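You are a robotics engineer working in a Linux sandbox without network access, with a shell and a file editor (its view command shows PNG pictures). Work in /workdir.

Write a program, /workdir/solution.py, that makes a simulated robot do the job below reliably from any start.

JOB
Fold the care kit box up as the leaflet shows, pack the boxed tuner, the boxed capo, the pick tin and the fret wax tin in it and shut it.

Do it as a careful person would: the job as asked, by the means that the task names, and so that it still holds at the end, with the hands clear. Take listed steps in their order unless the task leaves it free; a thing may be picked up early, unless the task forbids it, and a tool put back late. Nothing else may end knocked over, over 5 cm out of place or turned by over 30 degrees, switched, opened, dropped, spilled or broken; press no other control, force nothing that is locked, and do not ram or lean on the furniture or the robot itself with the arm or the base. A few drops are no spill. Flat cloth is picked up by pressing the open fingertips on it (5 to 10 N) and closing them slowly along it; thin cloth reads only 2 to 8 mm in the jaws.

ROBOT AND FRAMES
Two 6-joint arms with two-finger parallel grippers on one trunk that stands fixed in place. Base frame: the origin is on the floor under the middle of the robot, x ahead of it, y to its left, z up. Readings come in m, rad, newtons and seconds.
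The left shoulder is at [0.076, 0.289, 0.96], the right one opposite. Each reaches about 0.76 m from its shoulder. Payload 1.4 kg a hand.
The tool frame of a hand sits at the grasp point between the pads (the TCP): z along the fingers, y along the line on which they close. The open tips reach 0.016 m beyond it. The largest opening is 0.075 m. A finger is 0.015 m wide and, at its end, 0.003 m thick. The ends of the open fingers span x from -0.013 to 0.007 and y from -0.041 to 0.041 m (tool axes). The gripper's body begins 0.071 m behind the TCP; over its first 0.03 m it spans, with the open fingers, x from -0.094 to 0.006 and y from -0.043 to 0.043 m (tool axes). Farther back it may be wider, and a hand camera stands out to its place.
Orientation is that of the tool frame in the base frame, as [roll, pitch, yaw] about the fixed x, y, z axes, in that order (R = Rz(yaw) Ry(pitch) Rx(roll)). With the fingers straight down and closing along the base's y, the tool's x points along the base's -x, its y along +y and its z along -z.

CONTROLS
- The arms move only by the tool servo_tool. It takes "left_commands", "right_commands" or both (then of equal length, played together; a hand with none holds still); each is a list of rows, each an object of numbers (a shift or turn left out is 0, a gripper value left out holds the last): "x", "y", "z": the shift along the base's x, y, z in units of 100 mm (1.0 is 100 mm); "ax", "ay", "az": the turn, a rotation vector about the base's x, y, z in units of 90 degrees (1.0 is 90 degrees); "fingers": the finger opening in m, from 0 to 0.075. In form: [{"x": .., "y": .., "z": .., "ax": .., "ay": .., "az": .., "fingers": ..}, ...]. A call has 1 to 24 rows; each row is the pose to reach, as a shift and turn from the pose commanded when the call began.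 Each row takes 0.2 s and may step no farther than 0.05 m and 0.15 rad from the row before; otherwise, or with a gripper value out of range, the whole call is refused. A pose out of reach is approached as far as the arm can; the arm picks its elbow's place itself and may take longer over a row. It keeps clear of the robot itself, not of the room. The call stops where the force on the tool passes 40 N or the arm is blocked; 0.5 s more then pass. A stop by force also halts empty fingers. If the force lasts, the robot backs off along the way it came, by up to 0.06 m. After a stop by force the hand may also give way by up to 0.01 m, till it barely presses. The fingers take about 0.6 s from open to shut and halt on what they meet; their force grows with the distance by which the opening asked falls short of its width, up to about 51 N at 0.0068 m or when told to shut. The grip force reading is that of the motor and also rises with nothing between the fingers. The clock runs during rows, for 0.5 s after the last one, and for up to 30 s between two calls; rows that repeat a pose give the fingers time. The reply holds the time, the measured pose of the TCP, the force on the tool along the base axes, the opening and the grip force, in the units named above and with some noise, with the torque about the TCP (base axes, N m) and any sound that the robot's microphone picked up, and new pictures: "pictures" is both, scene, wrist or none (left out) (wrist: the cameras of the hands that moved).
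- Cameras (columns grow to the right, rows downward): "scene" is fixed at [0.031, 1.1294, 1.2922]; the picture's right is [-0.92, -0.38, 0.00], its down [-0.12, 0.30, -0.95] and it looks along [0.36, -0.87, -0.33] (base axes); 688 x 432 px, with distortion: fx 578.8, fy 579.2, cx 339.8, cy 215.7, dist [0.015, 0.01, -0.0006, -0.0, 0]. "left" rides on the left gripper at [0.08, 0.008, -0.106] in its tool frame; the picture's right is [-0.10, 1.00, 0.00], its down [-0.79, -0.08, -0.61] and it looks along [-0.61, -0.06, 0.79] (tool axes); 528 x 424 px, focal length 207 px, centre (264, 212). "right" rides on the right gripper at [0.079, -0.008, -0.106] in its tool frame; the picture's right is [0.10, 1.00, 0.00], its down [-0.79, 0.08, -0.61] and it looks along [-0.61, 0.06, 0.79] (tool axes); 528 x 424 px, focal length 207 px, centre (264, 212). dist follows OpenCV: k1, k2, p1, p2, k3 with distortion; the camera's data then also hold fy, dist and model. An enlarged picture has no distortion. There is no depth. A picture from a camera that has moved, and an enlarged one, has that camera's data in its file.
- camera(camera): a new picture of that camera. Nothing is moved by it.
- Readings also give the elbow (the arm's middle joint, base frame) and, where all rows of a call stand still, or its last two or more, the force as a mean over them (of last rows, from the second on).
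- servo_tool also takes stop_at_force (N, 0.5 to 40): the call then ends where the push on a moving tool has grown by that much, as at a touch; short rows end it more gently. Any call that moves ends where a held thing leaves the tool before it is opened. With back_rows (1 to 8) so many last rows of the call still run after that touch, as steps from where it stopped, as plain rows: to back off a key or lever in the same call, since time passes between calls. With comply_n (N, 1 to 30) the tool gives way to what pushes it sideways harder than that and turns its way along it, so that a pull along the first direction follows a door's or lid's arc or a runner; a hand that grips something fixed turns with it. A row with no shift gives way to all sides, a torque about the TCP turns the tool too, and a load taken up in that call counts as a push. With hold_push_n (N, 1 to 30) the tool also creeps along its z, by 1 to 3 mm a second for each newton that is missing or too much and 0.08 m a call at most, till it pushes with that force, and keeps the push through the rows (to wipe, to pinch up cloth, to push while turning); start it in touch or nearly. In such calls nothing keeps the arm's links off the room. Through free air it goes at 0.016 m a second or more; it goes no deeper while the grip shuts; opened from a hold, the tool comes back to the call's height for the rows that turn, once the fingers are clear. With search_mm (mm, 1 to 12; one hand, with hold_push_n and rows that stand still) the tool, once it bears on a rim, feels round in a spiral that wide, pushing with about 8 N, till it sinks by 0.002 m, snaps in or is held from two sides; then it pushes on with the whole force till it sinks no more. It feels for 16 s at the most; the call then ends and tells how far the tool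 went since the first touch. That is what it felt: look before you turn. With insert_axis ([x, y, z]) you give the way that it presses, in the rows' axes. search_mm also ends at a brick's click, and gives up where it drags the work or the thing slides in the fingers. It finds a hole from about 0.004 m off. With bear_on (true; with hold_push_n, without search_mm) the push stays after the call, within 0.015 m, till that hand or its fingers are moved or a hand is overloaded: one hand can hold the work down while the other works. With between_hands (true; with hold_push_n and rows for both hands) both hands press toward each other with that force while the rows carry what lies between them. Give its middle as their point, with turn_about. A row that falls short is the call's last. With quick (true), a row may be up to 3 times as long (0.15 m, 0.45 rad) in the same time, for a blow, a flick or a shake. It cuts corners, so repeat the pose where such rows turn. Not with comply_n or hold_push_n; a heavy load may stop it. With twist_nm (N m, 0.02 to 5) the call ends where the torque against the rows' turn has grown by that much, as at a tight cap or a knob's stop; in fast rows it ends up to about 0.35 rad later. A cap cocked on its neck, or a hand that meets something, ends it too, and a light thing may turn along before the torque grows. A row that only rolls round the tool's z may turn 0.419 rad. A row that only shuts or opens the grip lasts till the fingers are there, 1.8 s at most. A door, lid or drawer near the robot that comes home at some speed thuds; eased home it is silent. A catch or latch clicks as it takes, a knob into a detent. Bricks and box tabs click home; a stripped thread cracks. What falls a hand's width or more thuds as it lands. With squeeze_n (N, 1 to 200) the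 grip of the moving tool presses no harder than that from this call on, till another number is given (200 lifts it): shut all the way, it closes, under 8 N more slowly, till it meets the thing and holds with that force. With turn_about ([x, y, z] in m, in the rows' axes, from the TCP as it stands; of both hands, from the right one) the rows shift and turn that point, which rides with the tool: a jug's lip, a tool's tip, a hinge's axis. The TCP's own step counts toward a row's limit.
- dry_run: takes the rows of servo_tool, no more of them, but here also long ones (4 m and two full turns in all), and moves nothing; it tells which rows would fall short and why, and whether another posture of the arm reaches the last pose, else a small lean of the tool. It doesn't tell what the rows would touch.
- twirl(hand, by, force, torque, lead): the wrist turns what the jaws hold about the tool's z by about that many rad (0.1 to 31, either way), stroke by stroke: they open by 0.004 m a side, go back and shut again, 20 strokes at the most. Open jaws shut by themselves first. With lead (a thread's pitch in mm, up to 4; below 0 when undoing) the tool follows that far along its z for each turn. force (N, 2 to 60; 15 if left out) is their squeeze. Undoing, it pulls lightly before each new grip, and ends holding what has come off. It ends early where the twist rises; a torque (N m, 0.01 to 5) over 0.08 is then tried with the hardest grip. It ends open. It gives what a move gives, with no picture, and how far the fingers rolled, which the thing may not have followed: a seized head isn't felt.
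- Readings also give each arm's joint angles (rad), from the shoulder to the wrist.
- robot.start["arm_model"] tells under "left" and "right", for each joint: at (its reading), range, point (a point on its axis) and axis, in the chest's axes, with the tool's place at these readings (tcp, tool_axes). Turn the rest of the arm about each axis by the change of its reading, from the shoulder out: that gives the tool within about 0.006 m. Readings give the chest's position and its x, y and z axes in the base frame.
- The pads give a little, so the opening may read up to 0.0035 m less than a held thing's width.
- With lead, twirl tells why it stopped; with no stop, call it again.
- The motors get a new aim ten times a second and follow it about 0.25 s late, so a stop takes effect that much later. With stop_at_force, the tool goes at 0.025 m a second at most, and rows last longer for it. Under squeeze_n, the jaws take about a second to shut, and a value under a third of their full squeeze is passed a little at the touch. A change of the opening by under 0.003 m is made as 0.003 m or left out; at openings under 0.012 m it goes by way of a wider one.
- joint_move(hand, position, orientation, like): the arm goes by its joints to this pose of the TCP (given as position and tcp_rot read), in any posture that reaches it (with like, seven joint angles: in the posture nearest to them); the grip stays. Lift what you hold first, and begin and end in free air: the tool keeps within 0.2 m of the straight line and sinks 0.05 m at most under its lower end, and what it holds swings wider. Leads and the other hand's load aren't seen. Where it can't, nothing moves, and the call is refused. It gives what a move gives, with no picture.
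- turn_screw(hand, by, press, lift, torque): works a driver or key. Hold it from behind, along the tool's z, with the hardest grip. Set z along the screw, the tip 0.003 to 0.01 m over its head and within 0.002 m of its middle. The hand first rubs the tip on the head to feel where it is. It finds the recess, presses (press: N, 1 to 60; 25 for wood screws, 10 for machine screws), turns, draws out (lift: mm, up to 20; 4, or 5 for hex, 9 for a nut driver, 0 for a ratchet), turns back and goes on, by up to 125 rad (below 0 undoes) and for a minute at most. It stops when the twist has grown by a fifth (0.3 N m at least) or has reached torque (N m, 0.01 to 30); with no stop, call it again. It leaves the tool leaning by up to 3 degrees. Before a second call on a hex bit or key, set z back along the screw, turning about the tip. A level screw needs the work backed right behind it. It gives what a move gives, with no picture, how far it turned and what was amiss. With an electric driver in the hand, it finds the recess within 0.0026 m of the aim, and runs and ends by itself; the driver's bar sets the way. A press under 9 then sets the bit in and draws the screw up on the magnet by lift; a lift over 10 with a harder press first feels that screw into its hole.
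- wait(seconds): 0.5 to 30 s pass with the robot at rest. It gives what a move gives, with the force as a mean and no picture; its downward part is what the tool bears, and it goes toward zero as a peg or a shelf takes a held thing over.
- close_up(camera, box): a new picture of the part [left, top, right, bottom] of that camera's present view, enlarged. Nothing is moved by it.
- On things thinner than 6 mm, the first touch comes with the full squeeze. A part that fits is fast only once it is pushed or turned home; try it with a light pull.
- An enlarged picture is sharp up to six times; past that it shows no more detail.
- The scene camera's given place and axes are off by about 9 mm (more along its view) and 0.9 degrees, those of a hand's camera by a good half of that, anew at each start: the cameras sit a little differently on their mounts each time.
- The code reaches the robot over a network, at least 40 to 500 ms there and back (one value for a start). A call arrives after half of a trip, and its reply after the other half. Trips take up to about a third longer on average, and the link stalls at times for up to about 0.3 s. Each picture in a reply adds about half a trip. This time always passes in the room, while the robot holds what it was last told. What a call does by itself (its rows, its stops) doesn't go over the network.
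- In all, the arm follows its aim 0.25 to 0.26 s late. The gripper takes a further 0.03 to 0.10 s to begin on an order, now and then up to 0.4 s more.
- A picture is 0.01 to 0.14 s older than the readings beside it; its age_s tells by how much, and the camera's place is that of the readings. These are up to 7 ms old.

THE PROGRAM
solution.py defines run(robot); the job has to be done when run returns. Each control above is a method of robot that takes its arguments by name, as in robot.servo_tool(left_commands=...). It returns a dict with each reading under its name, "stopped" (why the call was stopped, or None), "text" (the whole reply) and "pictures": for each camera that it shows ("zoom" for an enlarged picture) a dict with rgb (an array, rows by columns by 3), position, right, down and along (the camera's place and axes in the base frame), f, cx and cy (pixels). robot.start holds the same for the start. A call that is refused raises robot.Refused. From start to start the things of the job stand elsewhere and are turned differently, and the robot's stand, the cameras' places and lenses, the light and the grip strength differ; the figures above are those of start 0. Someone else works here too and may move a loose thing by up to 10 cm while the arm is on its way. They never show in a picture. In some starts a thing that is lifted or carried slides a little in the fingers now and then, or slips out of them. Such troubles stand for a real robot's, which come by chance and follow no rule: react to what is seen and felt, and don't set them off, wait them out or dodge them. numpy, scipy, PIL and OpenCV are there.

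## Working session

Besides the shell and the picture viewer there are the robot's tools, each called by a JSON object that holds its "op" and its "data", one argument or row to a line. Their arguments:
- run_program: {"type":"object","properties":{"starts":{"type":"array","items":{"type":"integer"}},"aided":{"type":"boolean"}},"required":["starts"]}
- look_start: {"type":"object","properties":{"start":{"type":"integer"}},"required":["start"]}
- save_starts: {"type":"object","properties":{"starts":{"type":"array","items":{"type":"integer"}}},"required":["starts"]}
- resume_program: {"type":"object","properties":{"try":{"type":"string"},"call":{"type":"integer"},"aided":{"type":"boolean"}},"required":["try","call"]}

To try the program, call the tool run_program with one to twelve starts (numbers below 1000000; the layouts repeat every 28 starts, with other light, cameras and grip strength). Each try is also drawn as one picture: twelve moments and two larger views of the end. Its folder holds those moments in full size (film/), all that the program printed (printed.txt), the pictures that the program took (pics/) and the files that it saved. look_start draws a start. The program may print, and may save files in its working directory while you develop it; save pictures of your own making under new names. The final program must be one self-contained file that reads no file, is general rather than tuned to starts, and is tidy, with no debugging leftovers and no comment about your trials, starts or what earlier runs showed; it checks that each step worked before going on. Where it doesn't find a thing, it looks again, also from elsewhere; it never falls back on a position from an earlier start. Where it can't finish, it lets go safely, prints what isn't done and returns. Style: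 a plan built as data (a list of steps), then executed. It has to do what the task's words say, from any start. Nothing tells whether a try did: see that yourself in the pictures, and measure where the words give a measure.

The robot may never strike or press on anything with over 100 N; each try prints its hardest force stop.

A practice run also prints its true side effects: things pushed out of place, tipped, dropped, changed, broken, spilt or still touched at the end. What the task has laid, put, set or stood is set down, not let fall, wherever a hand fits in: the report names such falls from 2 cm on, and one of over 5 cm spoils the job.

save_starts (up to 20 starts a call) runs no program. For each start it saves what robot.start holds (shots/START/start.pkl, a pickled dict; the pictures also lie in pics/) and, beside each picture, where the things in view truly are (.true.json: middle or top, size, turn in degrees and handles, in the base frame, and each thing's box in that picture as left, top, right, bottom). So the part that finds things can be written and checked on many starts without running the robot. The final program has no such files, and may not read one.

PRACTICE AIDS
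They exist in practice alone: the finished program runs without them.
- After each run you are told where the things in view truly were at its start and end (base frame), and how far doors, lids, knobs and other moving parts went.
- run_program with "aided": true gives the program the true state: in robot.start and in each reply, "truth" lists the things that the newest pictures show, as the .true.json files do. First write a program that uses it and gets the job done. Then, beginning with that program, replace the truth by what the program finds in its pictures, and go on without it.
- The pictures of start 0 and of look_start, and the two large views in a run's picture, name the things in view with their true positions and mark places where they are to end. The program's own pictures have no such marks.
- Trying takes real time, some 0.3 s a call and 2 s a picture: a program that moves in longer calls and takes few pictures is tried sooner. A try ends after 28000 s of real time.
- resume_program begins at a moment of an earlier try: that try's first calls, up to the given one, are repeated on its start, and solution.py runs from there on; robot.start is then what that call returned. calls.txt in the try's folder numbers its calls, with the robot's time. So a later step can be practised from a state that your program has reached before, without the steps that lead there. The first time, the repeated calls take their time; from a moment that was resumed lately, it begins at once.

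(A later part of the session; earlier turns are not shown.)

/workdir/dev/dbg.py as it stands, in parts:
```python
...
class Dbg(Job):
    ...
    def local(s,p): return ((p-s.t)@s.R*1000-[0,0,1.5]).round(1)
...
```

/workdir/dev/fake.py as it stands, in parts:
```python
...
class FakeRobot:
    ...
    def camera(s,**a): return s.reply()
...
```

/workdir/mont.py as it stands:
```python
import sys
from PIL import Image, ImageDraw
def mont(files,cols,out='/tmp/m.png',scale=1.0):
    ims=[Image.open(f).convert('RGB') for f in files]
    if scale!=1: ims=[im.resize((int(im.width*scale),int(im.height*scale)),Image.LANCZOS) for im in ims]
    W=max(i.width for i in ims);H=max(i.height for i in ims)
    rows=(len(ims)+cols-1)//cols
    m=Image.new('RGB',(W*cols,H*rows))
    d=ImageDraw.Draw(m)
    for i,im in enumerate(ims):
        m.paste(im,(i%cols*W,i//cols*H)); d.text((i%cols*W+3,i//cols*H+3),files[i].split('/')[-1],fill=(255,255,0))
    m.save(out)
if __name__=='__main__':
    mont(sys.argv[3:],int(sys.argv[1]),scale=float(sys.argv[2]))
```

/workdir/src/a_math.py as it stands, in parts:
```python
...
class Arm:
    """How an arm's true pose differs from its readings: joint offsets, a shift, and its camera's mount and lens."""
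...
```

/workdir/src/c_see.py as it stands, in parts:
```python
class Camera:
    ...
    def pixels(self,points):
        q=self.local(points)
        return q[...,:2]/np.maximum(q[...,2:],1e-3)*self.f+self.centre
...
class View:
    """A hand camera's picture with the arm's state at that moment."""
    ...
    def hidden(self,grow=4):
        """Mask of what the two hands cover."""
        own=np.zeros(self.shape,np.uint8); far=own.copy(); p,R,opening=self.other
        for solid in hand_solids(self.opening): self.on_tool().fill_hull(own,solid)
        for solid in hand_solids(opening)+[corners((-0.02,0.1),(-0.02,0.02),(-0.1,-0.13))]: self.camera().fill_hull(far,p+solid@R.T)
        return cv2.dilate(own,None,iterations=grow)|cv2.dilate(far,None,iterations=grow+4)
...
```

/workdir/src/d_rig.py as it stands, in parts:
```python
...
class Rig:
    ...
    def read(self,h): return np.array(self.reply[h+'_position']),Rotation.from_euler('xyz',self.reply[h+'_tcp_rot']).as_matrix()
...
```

{"op": "run_program", "data": {
  "starts": [2,3,4,9,11,13],
  "aided": true
}}

```text
start 2: the program ran to its end; ended at 106 s after 30 calls; force stops 0; side effects: none; picture: runs/069_start2/film.png
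truly, at the start (base frame, m): care kit box middle [0.434, -0.042, 0.754], turned -179.0 degrees; boxed tuner middle [0.517, 0.292, 0.764], turned -43.0 degrees; care kit box inside top [0.435, -0.044, 0.756], turned -179.0 degrees; boxed capo middle [0.418, 0.317, 0.758], turned -43.0 degrees; pick tin middle [0.567, -0.355, 0.761], turned 9.0 degrees; fret wax tin middle [0.496, -0.499, 0.755], turned 2.0 degrees; care kit box right back ear middle [0.325, -0.143, 0.754], turned to 0.0 degrees (shut 90.0, open 0.0); care kit box right lid wing middle [0.336, -0.242, 0.754], turned to 0.0 degrees (shut 90.0, open 0.0); care kit box back wall middle [0.435, -0.143, 0.754], turned to -0.0 degrees (shut 90.0, open 0.0); care kit box lid middle [0.436, -0.238, 0.754], turned to 0.0 degrees (shut 90.0, open 0.0); packing board middle [0.435, -0.089, 0.746], turned -89.0 degrees; care kit box right side middle [0.324, -0.043, 0.754], turned to 0.0 degrees (shut 90.0, open 0.0); care kit box right front ear middle [0.323, 0.059, 0.754], turned to -0.0 degrees (shut 90.0, open 0.0); care kit box lid flap middle [0.437, -0.329, 0.754], turned to 0.0 degrees (shut 90.0, open 0.0); care kit box left lid wing middle [0.537, -0.24, 0.754], turned to 0.0 degrees (shut 90.0, open 0.0); care kit box left back ear middle [0.546, -0.141, 0.754], turned to 0.0 degrees (shut 90.0, open 0.0)
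truly, at the end (base frame, m): care kit box middle [0.434, -0.042, 0.754], turned -179.0 degrees; boxed tuner middle [0.517, 0.292, 0.764], turned -43.0 degrees; care kit box inside top [0.435, -0.044, 0.756], turned -179.0 degrees; boxed capo middle [0.418, 0.317, 0.758], turned -43.0 degrees; pick tin middle [0.567, -0.355, 0.761], turned 9.0 degrees; fret wax tin middle [0.496, -0.499, 0.755], turned 2.0 degrees; care kit box lid flap middle [0.437, -0.329, 0.754], turned to 0.0 degrees (shut 90.0, open 0.0); yellow plug middle [0.345, 0.563, 0.747], turned 119.0 degrees; red plug middle [0.315, 0.563, 0.747], turned 171.0 degrees; red plug middle [0.275, 0.563, 0.747], turned 13.0 degrees; care kit box right lid wing middle [0.336, -0.242, 0.754], turned to 0.0 degrees (shut 90.0, open 0.0); care kit box lid middle [0.436, -0.238, 0.754], turned to 0.0 degrees (shut 90.0, open 0.0); green plug middle [0.485, 0.563, 0.747], turned 130.0 degrees; green plug middle [0.525, 0.563, 0.747], turned 166.0 degrees; yellow lead middle [0.365, 0.668, 0.743]; red lead middle [0.295, 0.667, 0.743]
truly, parts that move: care kit box right back ear turns from 90 (shut) to 0 (open) degrees: 0 at the start, 0 to 0 on the way, 0 at the end; care kit box right lid wing turns from 90 (shut) to 0 (open) degrees: 0 at the start, 0 to 0 on the way, 0 at the end; care kit box back wall turns from 90 (shut) to 0 (open) degrees: -0 at the start, -0 to -0 on the way, -0 at the end; care kit box lid turns from 90 (shut) to 0 (open) degrees: 0 at the start, 0 to 0 on the way, 0 at the end; care kit box right side turns from 90 (shut) to 0 (open) degrees: 0 at the start, 0 to 0 on the way, 0 at the end; care kit box right front ear turns from 90 (shut) to 0 (open) degrees: -0 at the start,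 -0 to -0 on the way, -0 at the end; care kit box lid flap turns from 90 (shut) to 0 (open) degrees: 0 at the start, 0 to 0 on the way, 0 at the end; care kit box left lid wing turns from 90 (shut) to 0 (open) degrees: 0 at the start, 0 to 0 on the way, 0 at the end
calibrated 12 [ 0.438  -0.0404  0.7437] 0.25701890455118664
15 cal:  box(434,-42,1)

start 3: the program ran to its end; ended at 109 s after 29 calls; force stops 0; side effects: none; picture: runs/069_start3/film.png
truly, at the start (base frame, m): care kit box middle [0.392, 0.229, 0.754], turned 166.0 degrees; boxed tuner middle [0.483, 0.494, 0.764], turned -18.0 degrees; care kit box inside top [0.392, 0.227, 0.756], turned 166.0 degrees; boxed capo middle [0.207, 0.461, 0.762], turned 57.0 degrees; pick tin middle [0.43, -0.187, 0.761], turned -108.0 degrees; fret wax tin middle [0.479, -0.267, 0.762], turned 76.0 degrees; care kit box right front ear middle [0.31, 0.355, 0.754], turned to -0.0 degrees (shut 90.0, open 0.0); care kit box right side middle [0.285, 0.256, 0.754], turned to -0.0 degrees (shut 90.0, open 0.0); care kit box front wall middle [0.417, 0.326, 0.754], turned to -0.0 degrees (shut 90.0, open 0.0); care kit box wall top middle [0.424, 0.353, 0.754], turned to 0.0 degrees (shut 90.0, open 0.0); care kit box right back ear middle [0.26, 0.159, 0.754], turned to 0.0 degrees (shut 90.0, open 0.0); care kit box inner wall middle [0.43, 0.379, 0.754], turned to 0.0 degrees (shut 90.0, open 0.0); care kit box back wall middle [0.367, 0.131, 0.754], turned to -0.0 degrees (shut 90.0, open 0.0); packing board middle [0.359, 0.115, 0.746], turned -89.0 degrees; care kit box left front ear middle [0.524, 0.301, 0.754], turned to -0.0 degrees (shut 90.0, open 0.0); care kit box left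 side middle [0.499, 0.201, 0.754], turned to -0.0 degrees (shut 90.0, open 0.0)
truly, at the end (base frame, m): care kit box middle [0.392, 0.229, 0.754], turned 166.0 degrees; boxed tuner middle [0.483, 0.494, 0.764], turned -18.0 degrees; care kit box inside top [0.392, 0.227, 0.756], turned 166.0 degrees; boxed capo middle [0.207, 0.461, 0.762], turned 57.0 degrees; pick tin middle [0.43, -0.187, 0.761], turned -108.0 degrees; fret wax tin middle [0.479, -0.267, 0.762], turned 76.0 degrees; care kit box right front ear middle [0.31, 0.355, 0.754], turned to -0.0 degrees (shut 90.0, open 0.0); care kit box inner wall middle [0.43, 0.379, 0.754], turned to 0.0 degrees (shut 90.0, open 0.0); care kit box wall top middle [0.424, 0.353, 0.754], turned to 0.0 degrees (shut 90.0, open 0.0); care kit box front wall middle [0.417, 0.326, 0.754], turned to -0.0 degrees (shut 90.0, open 0.0); care kit box right side middle [0.285, 0.256, 0.754], turned to -0.0 degrees (shut 90.0, open 0.0); care kit box left front ear middle [0.524, 0.301, 0.754], turned to -0.0 degrees (shut 90.0, open 0.0); teal t-shirt middle [0.558, -0.531, 0.772], its own corners (two of the hem, then the upper outer ends) [[0.479, -0.535, 0.741], [0.551, -0.527, 0.741], [0.607, -0.629, 0.741], [0.503, -0.454, 0.741]], the middle of its top edge [0.642, -0.553, 0.745], 20% lying open; care kit box left side middle [0.499, 0.201, 0.754], turned to -0.0 degrees (shut 90.0, open 0.0); care kit box right back ear middle [0.26, 0.159, 0.754], turned to 0.0 degrees (shut 90.0, open 0.0); care kit box back wall middle [0.367, 0.131, 0.754], turned to -0.0 degrees (shut 90.0, open 0.0)
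truly, parts that move: care kit box right front ear turns from 90 (shut) to 0 (open) degrees: -0 at the start, -0 to -0 on the way, -0 at the end; care kit box right side turns from 90 (shut) to 0 (open) degrees: -0 at the start, -0 to -0 on the way, -0 at the end; care kit box front wall turns from 90 (shut) to 0 (open) degrees: -0 at the start, -0 to -0 on the way, -0 at the end; care kit box wall top turns from 90 (shut) to 0 (open) degrees: 0 at the start, 0 to 0 on the way, 0 at the end; care kit box right back ear turns from 90 (shut) to 0 (open) degrees: 0 at the start, 0 to 0 on the way, 0 at the end; care kit box inner wall turns from 90 (shut) to 0 (open) degrees: 0 at the start, 0 to 0 on the way, 0 at the end; care kit box back wall turns from 90 (shut) to 0 (open) degrees: -0 at the start, -0 to -0 on the way, -0 at the end; care kit box left front ear turns from 90 (shut) to 0 (open) degrees: -0 at the start, -0 to -0 on the way, -0 at the end
calibrated 12 [  0.3919   0.2347 -13.7322] 0.21435112018436664
15 cal:  box(392,229,-14)

start 4: the program ran to its end; ended at 101 s after 30 calls; force stops 0; side effects: none; picture: runs/069_start4/film.png
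truly, at the start (base frame, m): care kit box middle [0.508, 0.005, 0.754], turned -179.0 degrees; boxed tuner middle [0.541, 0.225, 0.764], turned 91.0 degrees; care kit box inside top [0.508, 0.003, 0.756], turned -179.0 degrees; boxed capo middle [0.375, 0.206, 0.762], turned -156.0 degrees; pick tin middle [0.473, -0.445, 0.757], turned -27.0 degrees; fret wax tin middle [0.572, -0.45, 0.756], turned 114.0 degrees; care kit box right lid wing middle [0.41, -0.196, 0.754], turned to 0.0 degrees (shut 90.0, open 0.0); care kit box right back ear middle [0.399, -0.097, 0.754], turned to 0.0 degrees (shut 90.0, open 0.0); care kit box right front ear middle [0.397, 0.106, 0.754], turned to -0.0 degrees (shut 90.0, open 0.0); care kit box right side middle [0.398, 0.004, 0.754], turned to 0.0 degrees (shut 90.0, open 0.0); care kit box lid middle [0.51, -0.192, 0.754], turned to 0.0 degrees (shut 90.0, open 0.0); care kit box back wall middle [0.509, -0.096, 0.754], turned to -0.0 degrees (shut 90.0, open 0.0); care kit box lid flap middle [0.511, -0.282, 0.754], turned to 0.0 degrees (shut 90.0, open 0.0); packing board middle [0.509, -0.042, 0.746], turned -89.0 degrees; care kit box front wall middle [0.507, 0.106, 0.754], turned to -0.0 degrees (shut 90.0, open 0.0); care kit box wall top middle [0.507, 0.133, 0.754], turned to 0.0 degrees (shut 90.0, open 0.0)
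truly, at the end (base frame, m): care kit box middle [0.508, 0.005, 0.754], turned -179.0 degrees; boxed tuner middle [0.541, 0.225, 0.764], turned 91.0 degrees; care kit box inside top [0.508, 0.003, 0.756], turned -179.0 degrees; boxed capo middle [0.375, 0.206, 0.762], turned -156.0 degrees; pick tin middle [0.473, -0.445, 0.757], turned -27.0 degrees; fret wax tin middle [0.572, -0.45, 0.756], turned 114.0 degrees; care kit box lid flap middle [0.511, -0.282, 0.754], turned to 0.0 degrees (shut 90.0, open 0.0); red plug middle [0.375, 0.613, 0.747], turned 13.0 degrees; red plug middle [0.415, 0.613, 0.747], turned 171.0 degrees; yellow plug middle [0.445, 0.613, 0.747], turned 119.0 degrees; care kit box right lid wing middle [0.41, -0.196, 0.754], turned to 0.0 degrees (shut 90.0, open 0.0); yellow plug middle [0.485, 0.613, 0.747], turned 168.0 degrees; care kit box lid middle [0.51, -0.192, 0.754], turned to 0.0 degrees (shut 90.0, open 0.0); care kit box inner wall middle [0.507, 0.16, 0.754], turned to 0.0 degrees (shut 90.0, open 0.0); red lead middle [0.395, 0.717, 0.743]; care kit box right front ear middle [0.397, 0.106, 0.754], turned to -0.0 degrees (shut 90.0, open 0.0)
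truly, parts that move: care kit box right lid wing turns from 90 (shut) to 0 (open) degrees: 0 at the start, 0 to 0 on the way, 0 at the end; care kit box right back ear turns from 90 (shut) to 0 (open) degrees: 0 at the start, 0 to 0 on the way, 0 at the end; care kit box right front ear turns from 90 (shut) to 0 (open) degrees: -0 at the start, -0 to -0 on the way, -0 at the end; care kit box right side turns from 90 (shut) to 0 (open) degrees: 0 at the start, 0 to 0 on the way, 0 at the end; care kit box lid turns from 90 (shut) to 0 (open) degrees: 0 at the start, 0 to 0 on the way, 0 at the end; care kit box back wall turns from 90 (shut) to 0 (open) degrees: -0 at the start, -0 to -0 on the way, -0 at the end; care kit box lid flap turns from 90 (shut) to 0 (open) degrees: 0 at the start, 0 to 0 on the way, 0 at the end; care kit box front wall turns from 90 (shut) to 0 (open) degrees: -0 at the start, -0 to -0 on the way, -0 at the end
calibrated 12 [0.4961 0.0059 1.0615] 0.23347939777780852
15 cal:  box(508,5,1)

start 9: the program ran to its end; ended at 103 s after 30 calls; force stops 0; side effects: none; picture: runs/069_start9/film.png
truly, at the start (base frame, m): care kit box middle [0.518, 0.085, 0.754], turned -171.0 degrees; boxed tuner middle [0.548, 0.343, 0.764], turned -25.0 degrees; care kit box inside top [0.519, 0.083, 0.756], turned -171.0 degrees; boxed capo middle [0.345, 0.322, 0.762], turned -17.0 degrees; pick tin middle [0.456, -0.346, 0.756], turned 62.0 degrees; fret wax tin middle [0.599, -0.348, 0.757], turned 44.0 degrees; care kit box right front ear middle [0.393, 0.168, 0.754], turned to -0.0 degrees (shut 90.0, open 0.0); care kit box right side middle [0.409, 0.067, 0.754], turned to -0.0 degrees (shut 90.0, open 0.0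); care kit box right back ear middle [0.426, -0.032, 0.754], turned to 0.0 degrees (shut 90.0, open 0.0); care kit box right lid wing middle [0.452, -0.128, 0.754], turned to 0.0 degrees (shut 90.0, open 0.0); care kit box wall top middle [0.497, 0.212, 0.754], turned to 0.0 degrees (shut 90.0, open 0.0); care kit box front wall middle [0.502, 0.185, 0.754], turned to -0.0 degrees (shut 90.0, open 0.0); care kit box inner wall middle [0.493, 0.238, 0.754], turned to 0.0 degrees (shut 90.0, open 0.0); packing board middle [0.485, 0.059, 0.746], turned -92.0 degrees; care kit box lid middle [0.55, -0.109, 0.754], turned to 0.0 degrees (shut 90.0, open 0.0); care kit box back wall middle [0.535, -0.014, 0.754], turned to -0.0 degrees (shut 90.0, open 0.0)
truly, at the end (base frame, m): care kit box middle [0.518, 0.085, 0.754], turned -171.0 degrees; boxed tuner middle [0.548, 0.343, 0.764], turned -25.0 degrees; care kit box inside top [0.519, 0.083, 0.756], turned -171.0 degrees; boxed capo middle [0.345, 0.322, 0.762], turned -17.0 degrees; pick tin middle [0.456, -0.346, 0.756], turned 62.0 degrees; fret wax tin middle [0.599, -0.348, 0.757], turned 44.0 degrees; care kit box inner wall middle [0.493, 0.238, 0.754], turned to 0.0 degrees (shut 90.0, open 0.0); care kit box right front ear middle [0.393, 0.168, 0.754], turned to -0.0 degrees (shut 90.0, open 0.0); care kit box wall top middle [0.497, 0.212, 0.754], turned to 0.0 degrees (shut 90.0, open 0.0); care kit box front wall middle [0.502, 0.185, 0.754], turned to -0.0 degrees (shut 90.0, open 0.0); care kit box right lid wing middle [0.452, -0.128, 0.754], turned to 0.0 degrees (shut 90.0, open 0.0); care kit box lid flap middle [0.565, -0.198, 0.754], turned to 0.0 degrees (shut 90.0, open 0.0); care kit box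 left front ear middle [0.611, 0.204, 0.754], turned to -0.0 degrees (shut 90.0, open 0.0); teal t-shirt middle [0.658, -0.581, 0.772], its own corners (two of the hem, then the upper outer ends) [[0.579, -0.585, 0.741], [0.651, -0.577, 0.741], [0.707, -0.679, 0.741], [0.603, -0.504, 0.741]], the middle of its top edge [0.742, -0.603, 0.745], 20% lying open; care kit box right side middle [0.409, 0.067, 0.754], turned to -0.0 degrees (shut 90.0, open 0.0); care kit box lid middle [0.55, -0.109, 0.754], turned to 0.0 degrees (shut 90.0, open 0.0)
truly, parts that move: care kit box right front ear turns from 90 (shut) to 0 (open) degrees: -0 at the start, -0 to -0 on the way, -0 at the end; care kit box right side turns from 90 (shut) to 0 (open) degrees: -0 at the start, -0 to -0 on the way, -0 at the end; care kit box right back ear turns from 90 (shut) to 0 (open) degrees: 0 at the start, 0 to 0 on the way, 0 at the end; care kit box right lid wing turns from 90 (shut) to 0 (open) degrees: 0 at the start, 0 to 0 on the way, 0 at the end; care kit box wall top turns from 90 (shut) to 0 (open) degrees: 0 at the start, 0 to 0 on the way, 0 at the end; care kit box front wall turns from 90 (shut) to 0 (open) degrees: -0 at the start, -0 to -0 on the way, -0 at the end; care kit box inner wall turns from 90 (shut) to 0 (open) degrees: 0 at the start, 0 to 0 on the way, 0 at the end; care kit box lid turns from 90 (shut) to 0 (open) degrees: 0 at the start, 0 to 0 on the way, 0 at the end
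calibrated 11 [ 0.5173  0.0897 10.0906] 0.25088876685492145
15 cal:  box(518,85,9)

start 11: the program ran to its end; ended at 109 s after 29 calls; force stops 0; side effects: none; picture: runs/069_start11/film.png
truly, at the start (base frame, m): care kit box middle [0.508, 0.155, 0.754], turned -179.0 degrees; boxed tuner middle [0.636, 0.457, 0.764], turned 25.0 degrees; care kit box inside top [0.508, 0.154, 0.756], turned -179.0 degrees; boxed capo middle [0.447, 0.507, 0.76], turned 115.0 degrees; pick tin middle [0.529, -0.238, 0.761], turned -34.0 degrees; fret wax tin middle [0.607, -0.241, 0.762], turned 79.0 degrees; care kit box right front ear middle [0.396, 0.256, 0.754], turned to -0.0 degrees (shut 90.0, open 0.0); care kit box inner wall middle [0.506, 0.311, 0.754], turned to 0.0 degrees (shut 90.0, open 0.0); care kit box wall top middle [0.506, 0.284, 0.754], turned to 0.0 degrees (shut 90.0, open 0.0); care kit box front wall middle [0.506, 0.256, 0.754], turned to -0.0 degrees (shut 90.0, open 0.0); care kit box right side middle [0.397, 0.154, 0.754], turned to 0.0 degrees (shut 90.0, open 0.0); care kit box right back ear middle [0.399, 0.054, 0.754], turned to 0.0 degrees (shut 90.0, open 0.0); packing board middle [0.508, 0.109, 0.746], turned -89.0 degrees; care kit box left front ear middle [0.617, 0.259, 0.754], turned to -0.0 degrees (shut 90.0, open 0.0); care kit box back wall middle [0.509, 0.055, 0.754], turned to -0.0 degrees (shut 90.0, open 0.0); care kit box left side middle [0.618, 0.157, 0.754], turned to 0.0 degrees (shut 90.0, open 0.0)
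truly, at the end (base frame, m): care kit box middle [0.508, 0.155, 0.754], turned -179.0 degrees; boxed tuner middle [0.636, 0.457, 0.764], turned 25.0 degrees; care kit box inside top [0.508, 0.154, 0.756], turned -179.0 degrees; boxed capo middle [0.447, 0.507, 0.76], turned 115.0 degrees; pick tin middle [0.529, -0.238, 0.761], turned -34.0 degrees; fret wax tin middle [0.607, -0.241, 0.762], turned 79.0 degrees; care kit box right front ear middle [0.396, 0.256, 0.754], turned to -0.0 degrees (shut 90.0, open 0.0); care kit box inner wall middle [0.506, 0.311, 0.754], turned to 0.0 degrees (shut 90.0, open 0.0); care kit box wall top middle [0.506, 0.284, 0.754], turned to 0.0 degrees (shut 90.0, open 0.0); care kit box front wall middle [0.506, 0.256, 0.754], turned to -0.0 degrees (shut 90.0, open 0.0); care kit box right side middle [0.397, 0.154, 0.754], turned to 0.0 degrees (shut 90.0, open 0.0); care kit box left front ear middle [0.617, 0.259, 0.754], turned to -0.0 degrees (shut 90.0, open 0.0); care kit box lid flap middle [0.511, -0.132, 0.754], turned to 0.0 degrees (shut 90.0, open 0.0); packing board middle [0.508, 0.109, 0.746], turned -89.0 degrees; care kit box right back ear middle [0.399, 0.054, 0.754], turned to 0.0 degrees (shut 90.0, open 0.0); teal t-shirt middle [0.708, -0.531, 0.772], its own corners (two of the hem, then the upper outer ends) [[0.629, -0.535, 0.741], [0.701, -0.527, 0.741], [0.757, -0.629, 0.741], [0.653, -0.454, 0.741]], the middle of its top edge [0.792, -0.553, 0.745], 20% lying open
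truly, parts that move: care kit box right front ear turns from 90 (shut) to 0 (open) degrees: -0 at the start, -0 to -0 on the way, -0 at the end; care kit box inner wall turns from 90 (shut) to 0 (open) degrees: 0 at the start, 0 to 0 on the way, 0 at the end; care kit box wall top turns from 90 (shut) to 0 (open) degrees: 0 at the start, 0 to 0 on the way, 0 at the end; care kit box front wall turns from 90 (shut) to 0 (open) degrees: -0 at the start, -0 to -0 on the way, -0 at the end; care kit box right side turns from 90 (shut) to 0 (open) degrees: 0 at the start, 0 to 0 on the way, 0 at the end; care kit box right back ear turns from 90 (shut) to 0 (open) degrees: 0 at the start, 0 to 0 on the way, 0 at the end; care kit box left front ear turns from 90 (shut) to 0 (open) degrees: -0 at the start, -0 to -0 on the way, -0 at the end; care kit box back wall turns from 90 (shut) to 0 (open) degrees: -0 at the start, -0 to -0 on the way, -0 at the end
calibrated 12 [0.5069 0.1604 1.0622] 0.20066486444934406
15 cal:  box(508,155,1)

start 13: the program ran to its end; ended at 103 s after 30 calls; force stops 0; side effects: none; picture: runs/069_start13/film.png
truly, at the start (base frame, m): care kit box middle [0.426, 0.132, 0.754], turned 169.0 degrees; boxed tuner middle [0.405, 0.435, 0.764], turned 144.0 degrees; care kit box inside top [0.426, 0.13, 0.756], turned 169.0 degrees; boxed capo middle [0.292, 0.455, 0.762], turned -36.0 degrees; pick tin middle [0.341, -0.362, 0.748], turned -152.0 degrees; fret wax tin middle [0.28, -0.253, 0.762], turned 47.0 degrees; care kit box right lid wing middle [0.29, -0.044, 0.754], turned to 0.0 degrees (shut 90.0, open 0.0); care kit box right back ear middle [0.299, 0.055, 0.754], turned to 0.0 degrees (shut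 90.0, open 0.0); care kit box lid middle [0.389, -0.061, 0.754], turned to 0.0 degrees (shut 90.0, open 0.0); care kit box back wall middle [0.407, 0.033, 0.754], turned to -0.0 degrees (shut 90.0, open 0.0); packing board middle [0.375, 0.07, 0.746], turned -90.0 degrees; care kit box lid flap middle [0.371, -0.15, 0.754], turned to 0.0 degrees (shut 90.0, open 0.0); care kit box right front ear middle [0.337, 0.254, 0.754], turned to -0.0 degrees (shut 90.0, open 0.0); care kit box right side middle [0.318, 0.153, 0.754], turned to 0.0 degrees (shut 90.0, open 0.0); care kit box front wall middle [0.446, 0.231, 0.754], turned to -0.0 degrees (shut 90.0, open 0.0); care kit box wall top middle [0.451, 0.258, 0.754], turned to -0.0 degrees (shut 90.0, open 0.0)
truly, at the end (base frame, m): care kit box middle [0.426, 0.132, 0.754], turned 169.0 degrees; boxed tuner middle [0.405, 0.435, 0.764], turned 144.0 degrees; care kit box inside top [0.426, 0.13, 0.756], turned 169.0 degrees; boxed capo middle [0.292, 0.455, 0.762], turned -36.0 degrees; pick tin middle [0.341, -0.362, 0.748], turned -152.0 degrees; fret wax tin middle [0.28, -0.253, 0.762], turned 47.0 degrees; care kit box right front ear middle [0.337, 0.254, 0.754], turned to -0.0 degrees (shut 90.0, open 0.0); care kit box inner wall middle [0.456, 0.284, 0.754], turned to 0.0 degrees (shut 90.0, open 0.0); care kit box wall top middle [0.451, 0.258, 0.754], turned to -0.0 degrees (shut 90.0, open 0.0); care kit box front wall middle [0.446, 0.231, 0.754], turned to -0.0 degrees (shut 90.0, open 0.0); teal t-shirt middle [0.558, -0.58, 0.772], its own corners (two of the hem, then the upper outer ends) [[0.479, -0.585, 0.741], [0.551, -0.576, 0.741], [0.608, -0.679, 0.741], [0.503, -0.504, 0.741]], the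 middle of its top edge [0.642, -0.603, 0.745], 20% lying open; care kit box right side middle [0.318, 0.153, 0.754], turned to 0.0 degrees (shut 90.0, open 0.0); care kit box lid flap middle [0.371, -0.15, 0.754], turned to 0.0 degrees (shut 90.0, open 0.0); care kit box left front ear middle [0.554, 0.211, 0.754], turned to -0.0 degrees (shut 90.0, open 0.0); yellow plug middle [0.335, 0.713, 0.747], turned 168.0 degrees; blue plug middle [0.365, 0.713, 0.747], turned 31.0 degrees
truly, parts that move: care kit box right lid wing turns from 90 (shut) to 0 (open) degrees: 0 at the start, 0 to 0 on the way, 0 at the end; care kit box right back ear turns from 90 (shut) to 0 (open) degrees: 0 at the start, 0 to 0 on the way, 0 at the end; care kit box lid turns from 90 (shut) to 0 (open) degrees: 0 at the start, 0 to 0 on the way, 0 at the end; care kit box back wall turns from 90 (shut) to 0 (open) degrees: -0 at the start, -0 to -0 on the way, -0 at the end; care kit box lid flap turns from 90 (shut) to 0 (open) degrees: 0 at the start, 0 to 0 on the way, 0 at the end; care kit box right front ear turns from 90 (shut) to 0 (open) degrees: -0 at the start, -0 to -0 on the way, -0 at the end; care kit box right side turns from 90 (shut) to 0 (open) degrees: 0 at the start, 0 to 0 on the way, 0 at the end; care kit box front wall turns from 90 (shut) to 0 (open) degrees: -0 at the start, -0 to -0 on the way, -0 at the end
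calibrated 9 [  0.428    0.1342 -10.6558] 0.22534992699574355
15 cal:  box(426,132,-11)
```

```bash
cd /workdir && cat > dev/off2.py <<'P'
import pickle,glob,sys,time
exec(''.join(open(f).read() for f in sorted(glob.glob('/workdir/src/*.py'))))
np.set_printoptions(precision=4,suppress=True,linewidth=200)
def mkview(h,d):
    arm=Arm(h); arm.x=d['x']; m=d['mount']
    return View(arm,dict(rgb=d['rgb'],right=m['R'][:,0],down=m['R'][:,1],along=m['R'][:,2],position=m['t'],f=m['f'],cx=m['centre'][0]+0.5,cy=m['centre'][1]+0.5),(np.zeros(3),np.eye(3)),d['bent'],d['opening'],d['other'])
def load(s):
    D=pickle.load(open(f'/workdir/runs/069_start{s}/views.pkl','rb')); D['views']=[(tag,mkview(h,d),T) for tag,h,d,T in D['data']]; return D
def mont(ims,cols,scale=1,out='/tmp/m.png'):
    ims=[cv2.resize(i,None,fx=scale,fy=scale,interpolation=cv2.INTER_AREA if scale<1 else cv2.INTER_NEAREST) for i in ims]; H=max(i.shape[0] for i in ims); W=max(i.shape[1] for i in ims)
    M=np.zeros((H*((len(ims)+cols-1)//cols),W*cols,3),np.uint8)
    for k,i in enumerate(ims): M[k//cols*H:k//cols*H+i.shape[0],k%cols*W:k%cols*W+i.shape[1]]=i
    cv2.imwrite(out,M[...,::-1])
P
python3 - <<'P'
exec(open('/workdir/dev/off2.py').read())
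ims=[]
for s in(4,9):
    D=load(s); ims+=[v.rgb for t,v,T in D['views']]+[D['views'][0][1].rgb*0]*(15-len(D['views']))
mont(ims,5,0.55)
P
```

```text
(no output)
```

View /tmp/m.png

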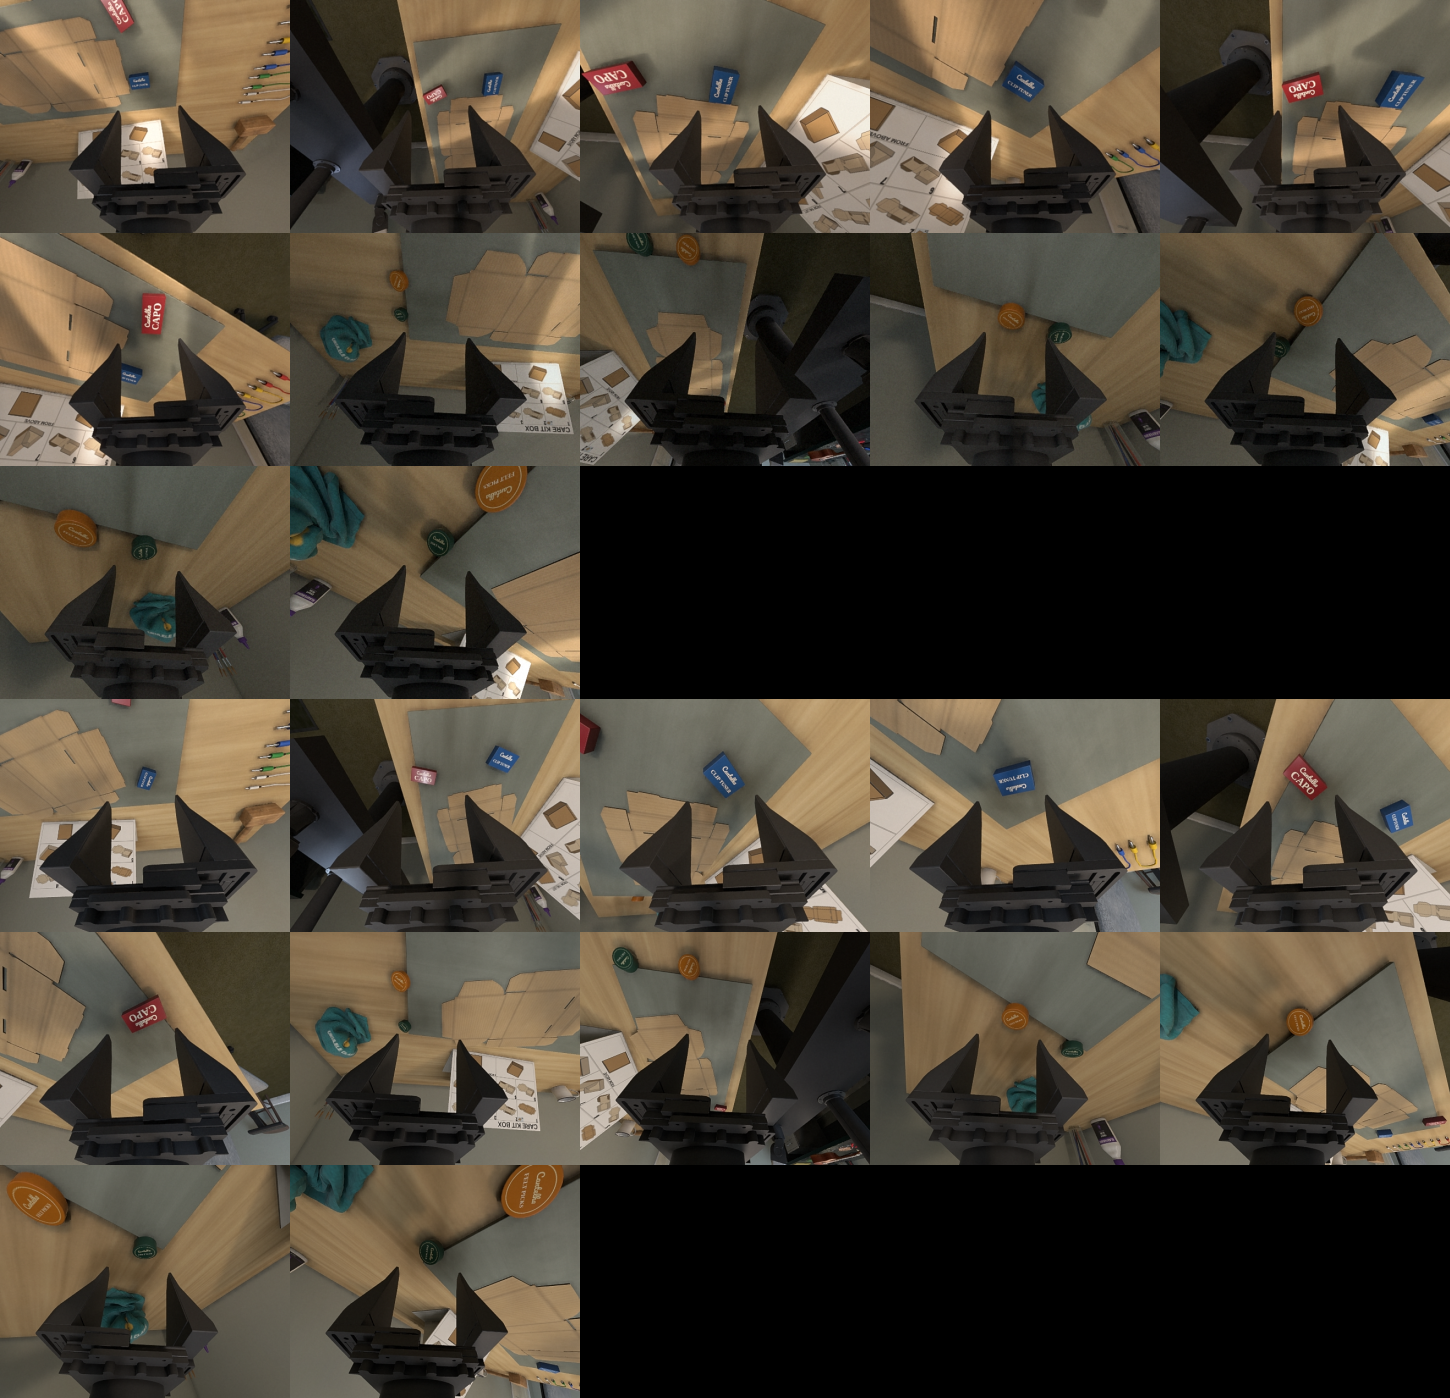

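```bash
cd /workdir && cat > /tmp/col.py <<'P'
exec(open('/workdir/dev/off2.py').read())
SZ={'boxed tuner':(60,42,22),'boxed capo':(66,36,18),'pick tin':(48,48,17),'fret wax tin':(44,44,18)}
col={'boxed tuner':(0,0,255),'boxed capo':(255,0,0),'pick tin':(255,150,0),'fret wax tin':(0,200,0),'teal t-shirt':(0,220,220),'board':(128,128,128),'card':(120,70,20),'table':(220,220,0)}
rng=np.random.default_rng(0); ims=[]
for s in(2,3,4,9,11,13):
    D=load(s); off=D['t']-D['T']['box']['centre']; off[2]=0; im=np.full((500,500,3),255,np.uint8); cv2.line(im,(250,0),(250,499),(0,0,0)); cv2.line(im,(0,250),(499,250),(0,0,0)); rows={}
    for tag,v,T in D['views']:
        c=v.camera(); hid=v.hidden(8); f=np.log(v.smooth+10); ab=np.dstack([f[...,0]-f[...,1],f[...,2]-f[...,1]])
        def add(n,P,k):
            uv=np.round(c.pixels(P)).astype(int); ok=(uv>=0).all(1)&(uv[:,0]<528)&(uv[:,1]<424)&(c.local(P)[:,2]>0.05); uv=uv[ok]; uv=uv[hid[uv[:,1],uv[:,0]]==0][:k]
            for p in ab[uv[:,1],uv[:,0]]: cv2.circle(im,(int(250+p[0]*170),int(250-p[1]*170)),0,col[n],-1)
            rows.setdefault(n,[]).append(np.c_[ab[uv[:,1],uv[:,0]],v.smooth[uv[:,1],uv[:,0],1]])
        for n,z in SZ.items():
            t=D['T'][n]; add(n,t['centre']+off+rng.uniform(-0.013,0.013,(150,3))*[1,1,0.4],150)
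        if 'teal t-shirt' in D['T']: add('teal t-shirt',D['T']['teal t-shirt']['centre']+off+rng.uniform(-0.03,0.03,(100,3))*[1,1,0.2],100)
        add('card',D['t']+rng.uniform(-1,1,(100,3))*[0.07,0.15,0]@D['R'].T,100)
        if 'packing board' in D['T']:
            b=D['T']['packing board']['centre']+off+[0,0,0.007]
            for sg in(1,-1): add('board',b+[0,sg*0.355,0]+rng.uniform(-1,1,(60,3))*[0.15,0.015,0],60); add('table',b+[0,sg*0.43,-0.013]+rng.uniform(-1,1,(60,3))*[0.15,0.015,0],60)
    print(s,{n[-8:]:np.median(np.concatenate(r),0).round(2).tolist() for n,r in rows.items()}); ims.append(im)
mont(ims,3,0.9)
P
python3 /tmp/col.py
```

```text
2 {'ed tuner': [-0.38999998569488525, 0.3499999940395355, 103.83999633789062], 'xed capo': [0.3100000023841858, -0.029999999329447746, 129.60000610351562], 'pick tin': [0.4000000059604645, -0.9100000262260437, 107.22000122070312], ' wax tin': [-0.3199999928474426, -0.1599999964237213, 68.80999755859375], ' t-shirt': [-0.6200000047683716, 0.019999999552965164, 85.91999816894531], 'card': [0.11999999731779099, -0.25, 143.6999969482422], 'board': [-0.05999999865889549, -0.07000000029802322, 112.69000244140625], 'table': [0.11999999731779099, -0.27000001072883606, 144.6999969482422]}
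3 {'ed tuner': [-0.23999999463558197, 0.20999999344348907, 119.22000122070312], 'xed capo': [0.41999998688697815, -0.10999999940395355, 108.55000305175781], 'pick tin': [0.4300000071525574, -0.699999988079071, 85.87999725341797], ' wax tin': [-0.2199999988079071, -0.23999999463558197, 53.459999084472656], ' t-shirt': [-0.5, -0.10999999940395355, 45.70000076293945], 'card': [0.18000000715255737, -0.3199999928474426, 146.6999969482422], 'board': [0.009999999776482582, -0.15000000596046448, 81.23999786376953], 'table': [0.18000000715255737, -0.3400000035762787, 151.3699951171875]}
4 {'ed tuner': [-0.25, 0.27000001072883606, 69.22000122070312], 'xed capo': [0.4000000059604645, -0.03999999910593033, 117.86000061035156], 'pick tin': [0.46000000834465027, -0.8999999761581421, 60.66999816894531], ' wax tin': [-0.3100000023841858, -0.20999999344348907, 36.70000076293945], ' t-shirt': [-0.5299999713897705, -0.029999999329447746, 50.650001525878906], 'card': [0.1899999976158142, -0.28999999165534973, 124.2699966430664], 'board': [0.009999999776482582, -0.12999999523162842, 85.22000122070312], 'table': [0.18000000715255737, -0.33000001311302185, 92.12000274658203]}
9 {'ed tuner': [-0.30000001192092896, 0.3400000035762787, 83.80999755859375], 'xed capo': [0.3700000047683716, -0.019999999552965164, 92.91000366210938], 'pick tin': [0.47999998927116394, -0.8899999856948853, 74.94000244140625], ' wax tin': [-0.28999999165534973, -0.20999999344348907, 47.689998626708984], ' t-shirt': [-0.5099999904632568, -0.05999999865889549, 51.029998779296875], 'card': [0.17000000178813934, -0.25999999046325684, 124.27999877929688], 'board': [0.009999999776482582, -0.10999999940395355, 100.97000122070312], 'table': [0.18000000715255737, -0.30000001192092896, 111.37999725341797]}
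11 {'ed tuner': [-0.3799999952316284, 0.33000001311302185, 70.94999694824219], 'xed capo': [0.5299999713897705, -0.07999999821186066, 65.52999877929688], 'pick tin': [0.47999998927116394, -0.7799999713897705, 73.2300033569336], ' wax tin': [-0.20000000298023224, -0.25, 49.7599983215332], ' t-shirt': [-0.5, -0.07000000029802322, 48.900001525878906], 'card': [0.20000000298023224, -0.30000001192092896, 101.91999816894531], 'board': [0.019999999552965164, -0.14000000059604645, 78.66000366210938], 'table': [0.20000000298023224, -0.3400000035762787, 95.33999633789062]}
13 {'ed tuner': [-0.3499999940395355, 0.3400000035762787, 87.37000274658203], 'xed capo': [0.23999999463558197, -0.03999999910593033, 114.54000091552734], 'pick tin': [0.4099999964237213, -0.6800000071525574, 82.43000030517578], ' wax tin': [-0.10999999940395355, -0.1899999976158142, 72.36000061035156], ' t-shirt': [-0.5799999833106995, -0.03999999910593033, 52.29999923706055], 'card': [0.09000000357627869, -0.25999999046325684, 129.30999755859375], 'board': [-0.019999999552965164, -0.10000000149011612, 92.98999786376953], 'table': [0.09000000357627869, -0.30000001192092896, 112.48999786376953]}
```

View /tmp/m.png

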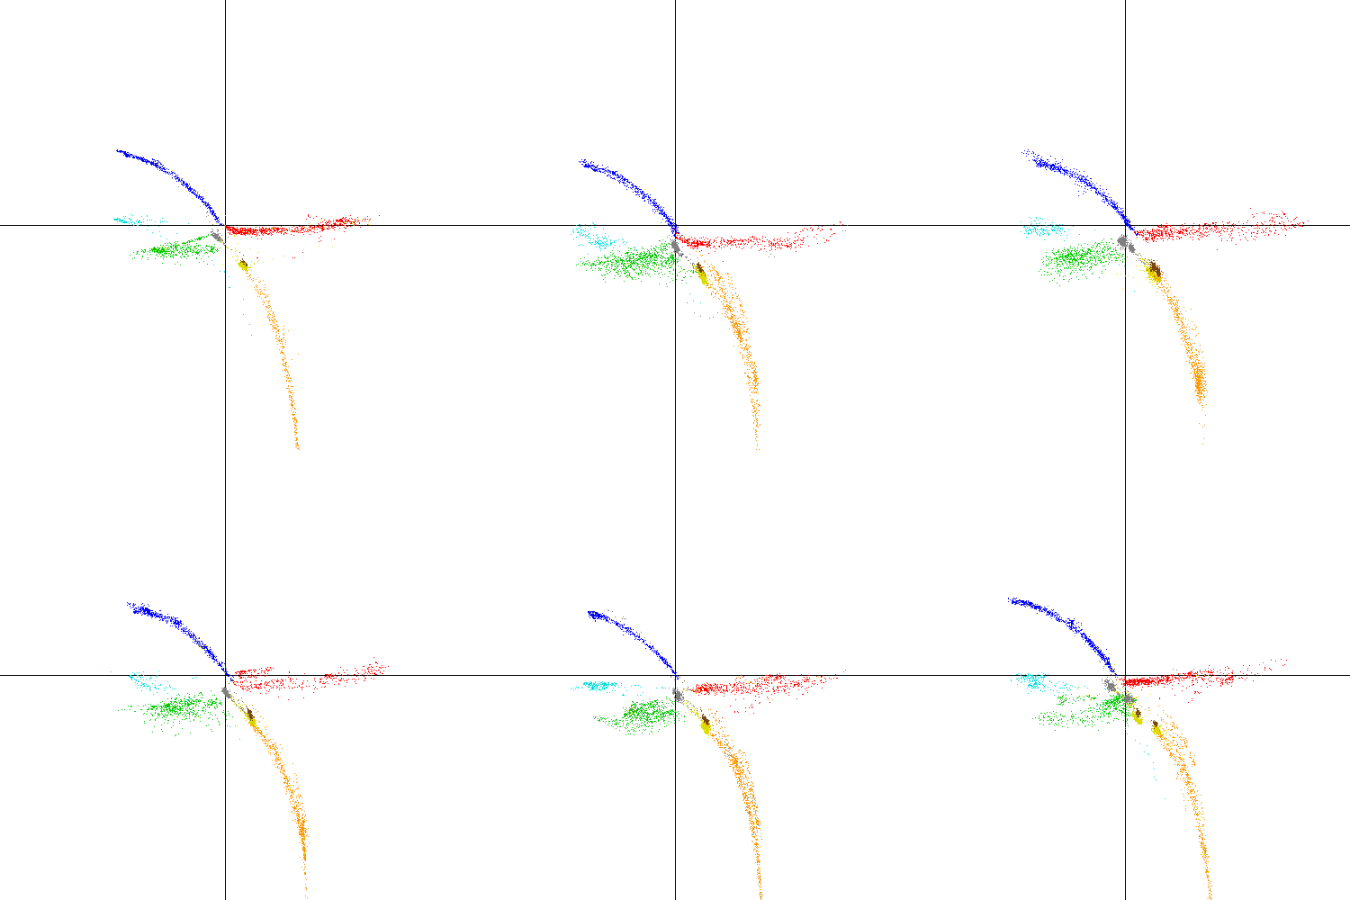

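```bash
cd /workdir && ls runs/043_start10/*.png runs/046_start10/fit*.png runs/064_start10/fit*.png; ls runs/043_start10/pics/*.png runs/046_start10/pics/*.png | tr '\n' ' '; python3 mont.py 3 0.9 runs/043_start10/fit_0{74,83}*.png runs/043_start10/fit_100*.png runs/046_start10/fit_11{2,8}*.png runs/064_start10/fit_280*.png
```

```text
runs/043_start10/film.png
runs/043_start10/fit_074_l.png
runs/043_start10/fit_083_l.png
runs/043_start10/fit_091_r.png
runs/043_start10/fit_100_r.png
runs/046_start10/fit_107_l.png
runs/046_start10/fit_112_l.png
runs/046_start10/fit_118_l.png
runs/046_start10/fit_132_l.png
runs/064_start10/fit_217_r.png
runs/064_start10/fit_223_r.png
runs/064_start10/fit_229_r.png
runs/064_start10/fit_238_r.png
runs/064_start10/fit_245_r.png
runs/064_start10/fit_251_r.png
runs/064_start10/fit_258_r.png
runs/064_start10/fit_265_r.png
runs/064_start10/fit_271_r.png
runs/064_start10/fit_280_r.png
runs/043_start10/pics/100_left.png runs/043_start10/pics/103_left.png runs/043_start10/pics/113_left.png runs/043_start10/pics/115_left.png runs/043_start10/pics/123_right.png runs/043_start10/pics/126_right.png runs/043_start10/pics/134_right.png runs/043_start10/pics/137_right.png runs/043_start10/pics/140_scene.png runs/046_start10/pics/144_left.png runs/046_start10/pics/147_left.png runs/046_start10/pics/150_left.png runs/046_start10/pics/153_left.png runs/046_start10/pics/158_left.png runs/046_start10/pics/159_left.png runs/046_start10/pics/164_left.png runs/046_start10/pics/165_left.png runs/046_start10/pics/166_left.png runs/046_start10/pics/167_left.png runs/046_start10/pics/168_left.png runs/046_start10/pics/169_left.png runs/046_start10/pics/170_left.png runs/046_start10/pics/171_left.png runs/046_start10/pics/172_left.png runs/046_start10/pics/175_left.png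 runs/046_start10/pics/178_scene.png 
```

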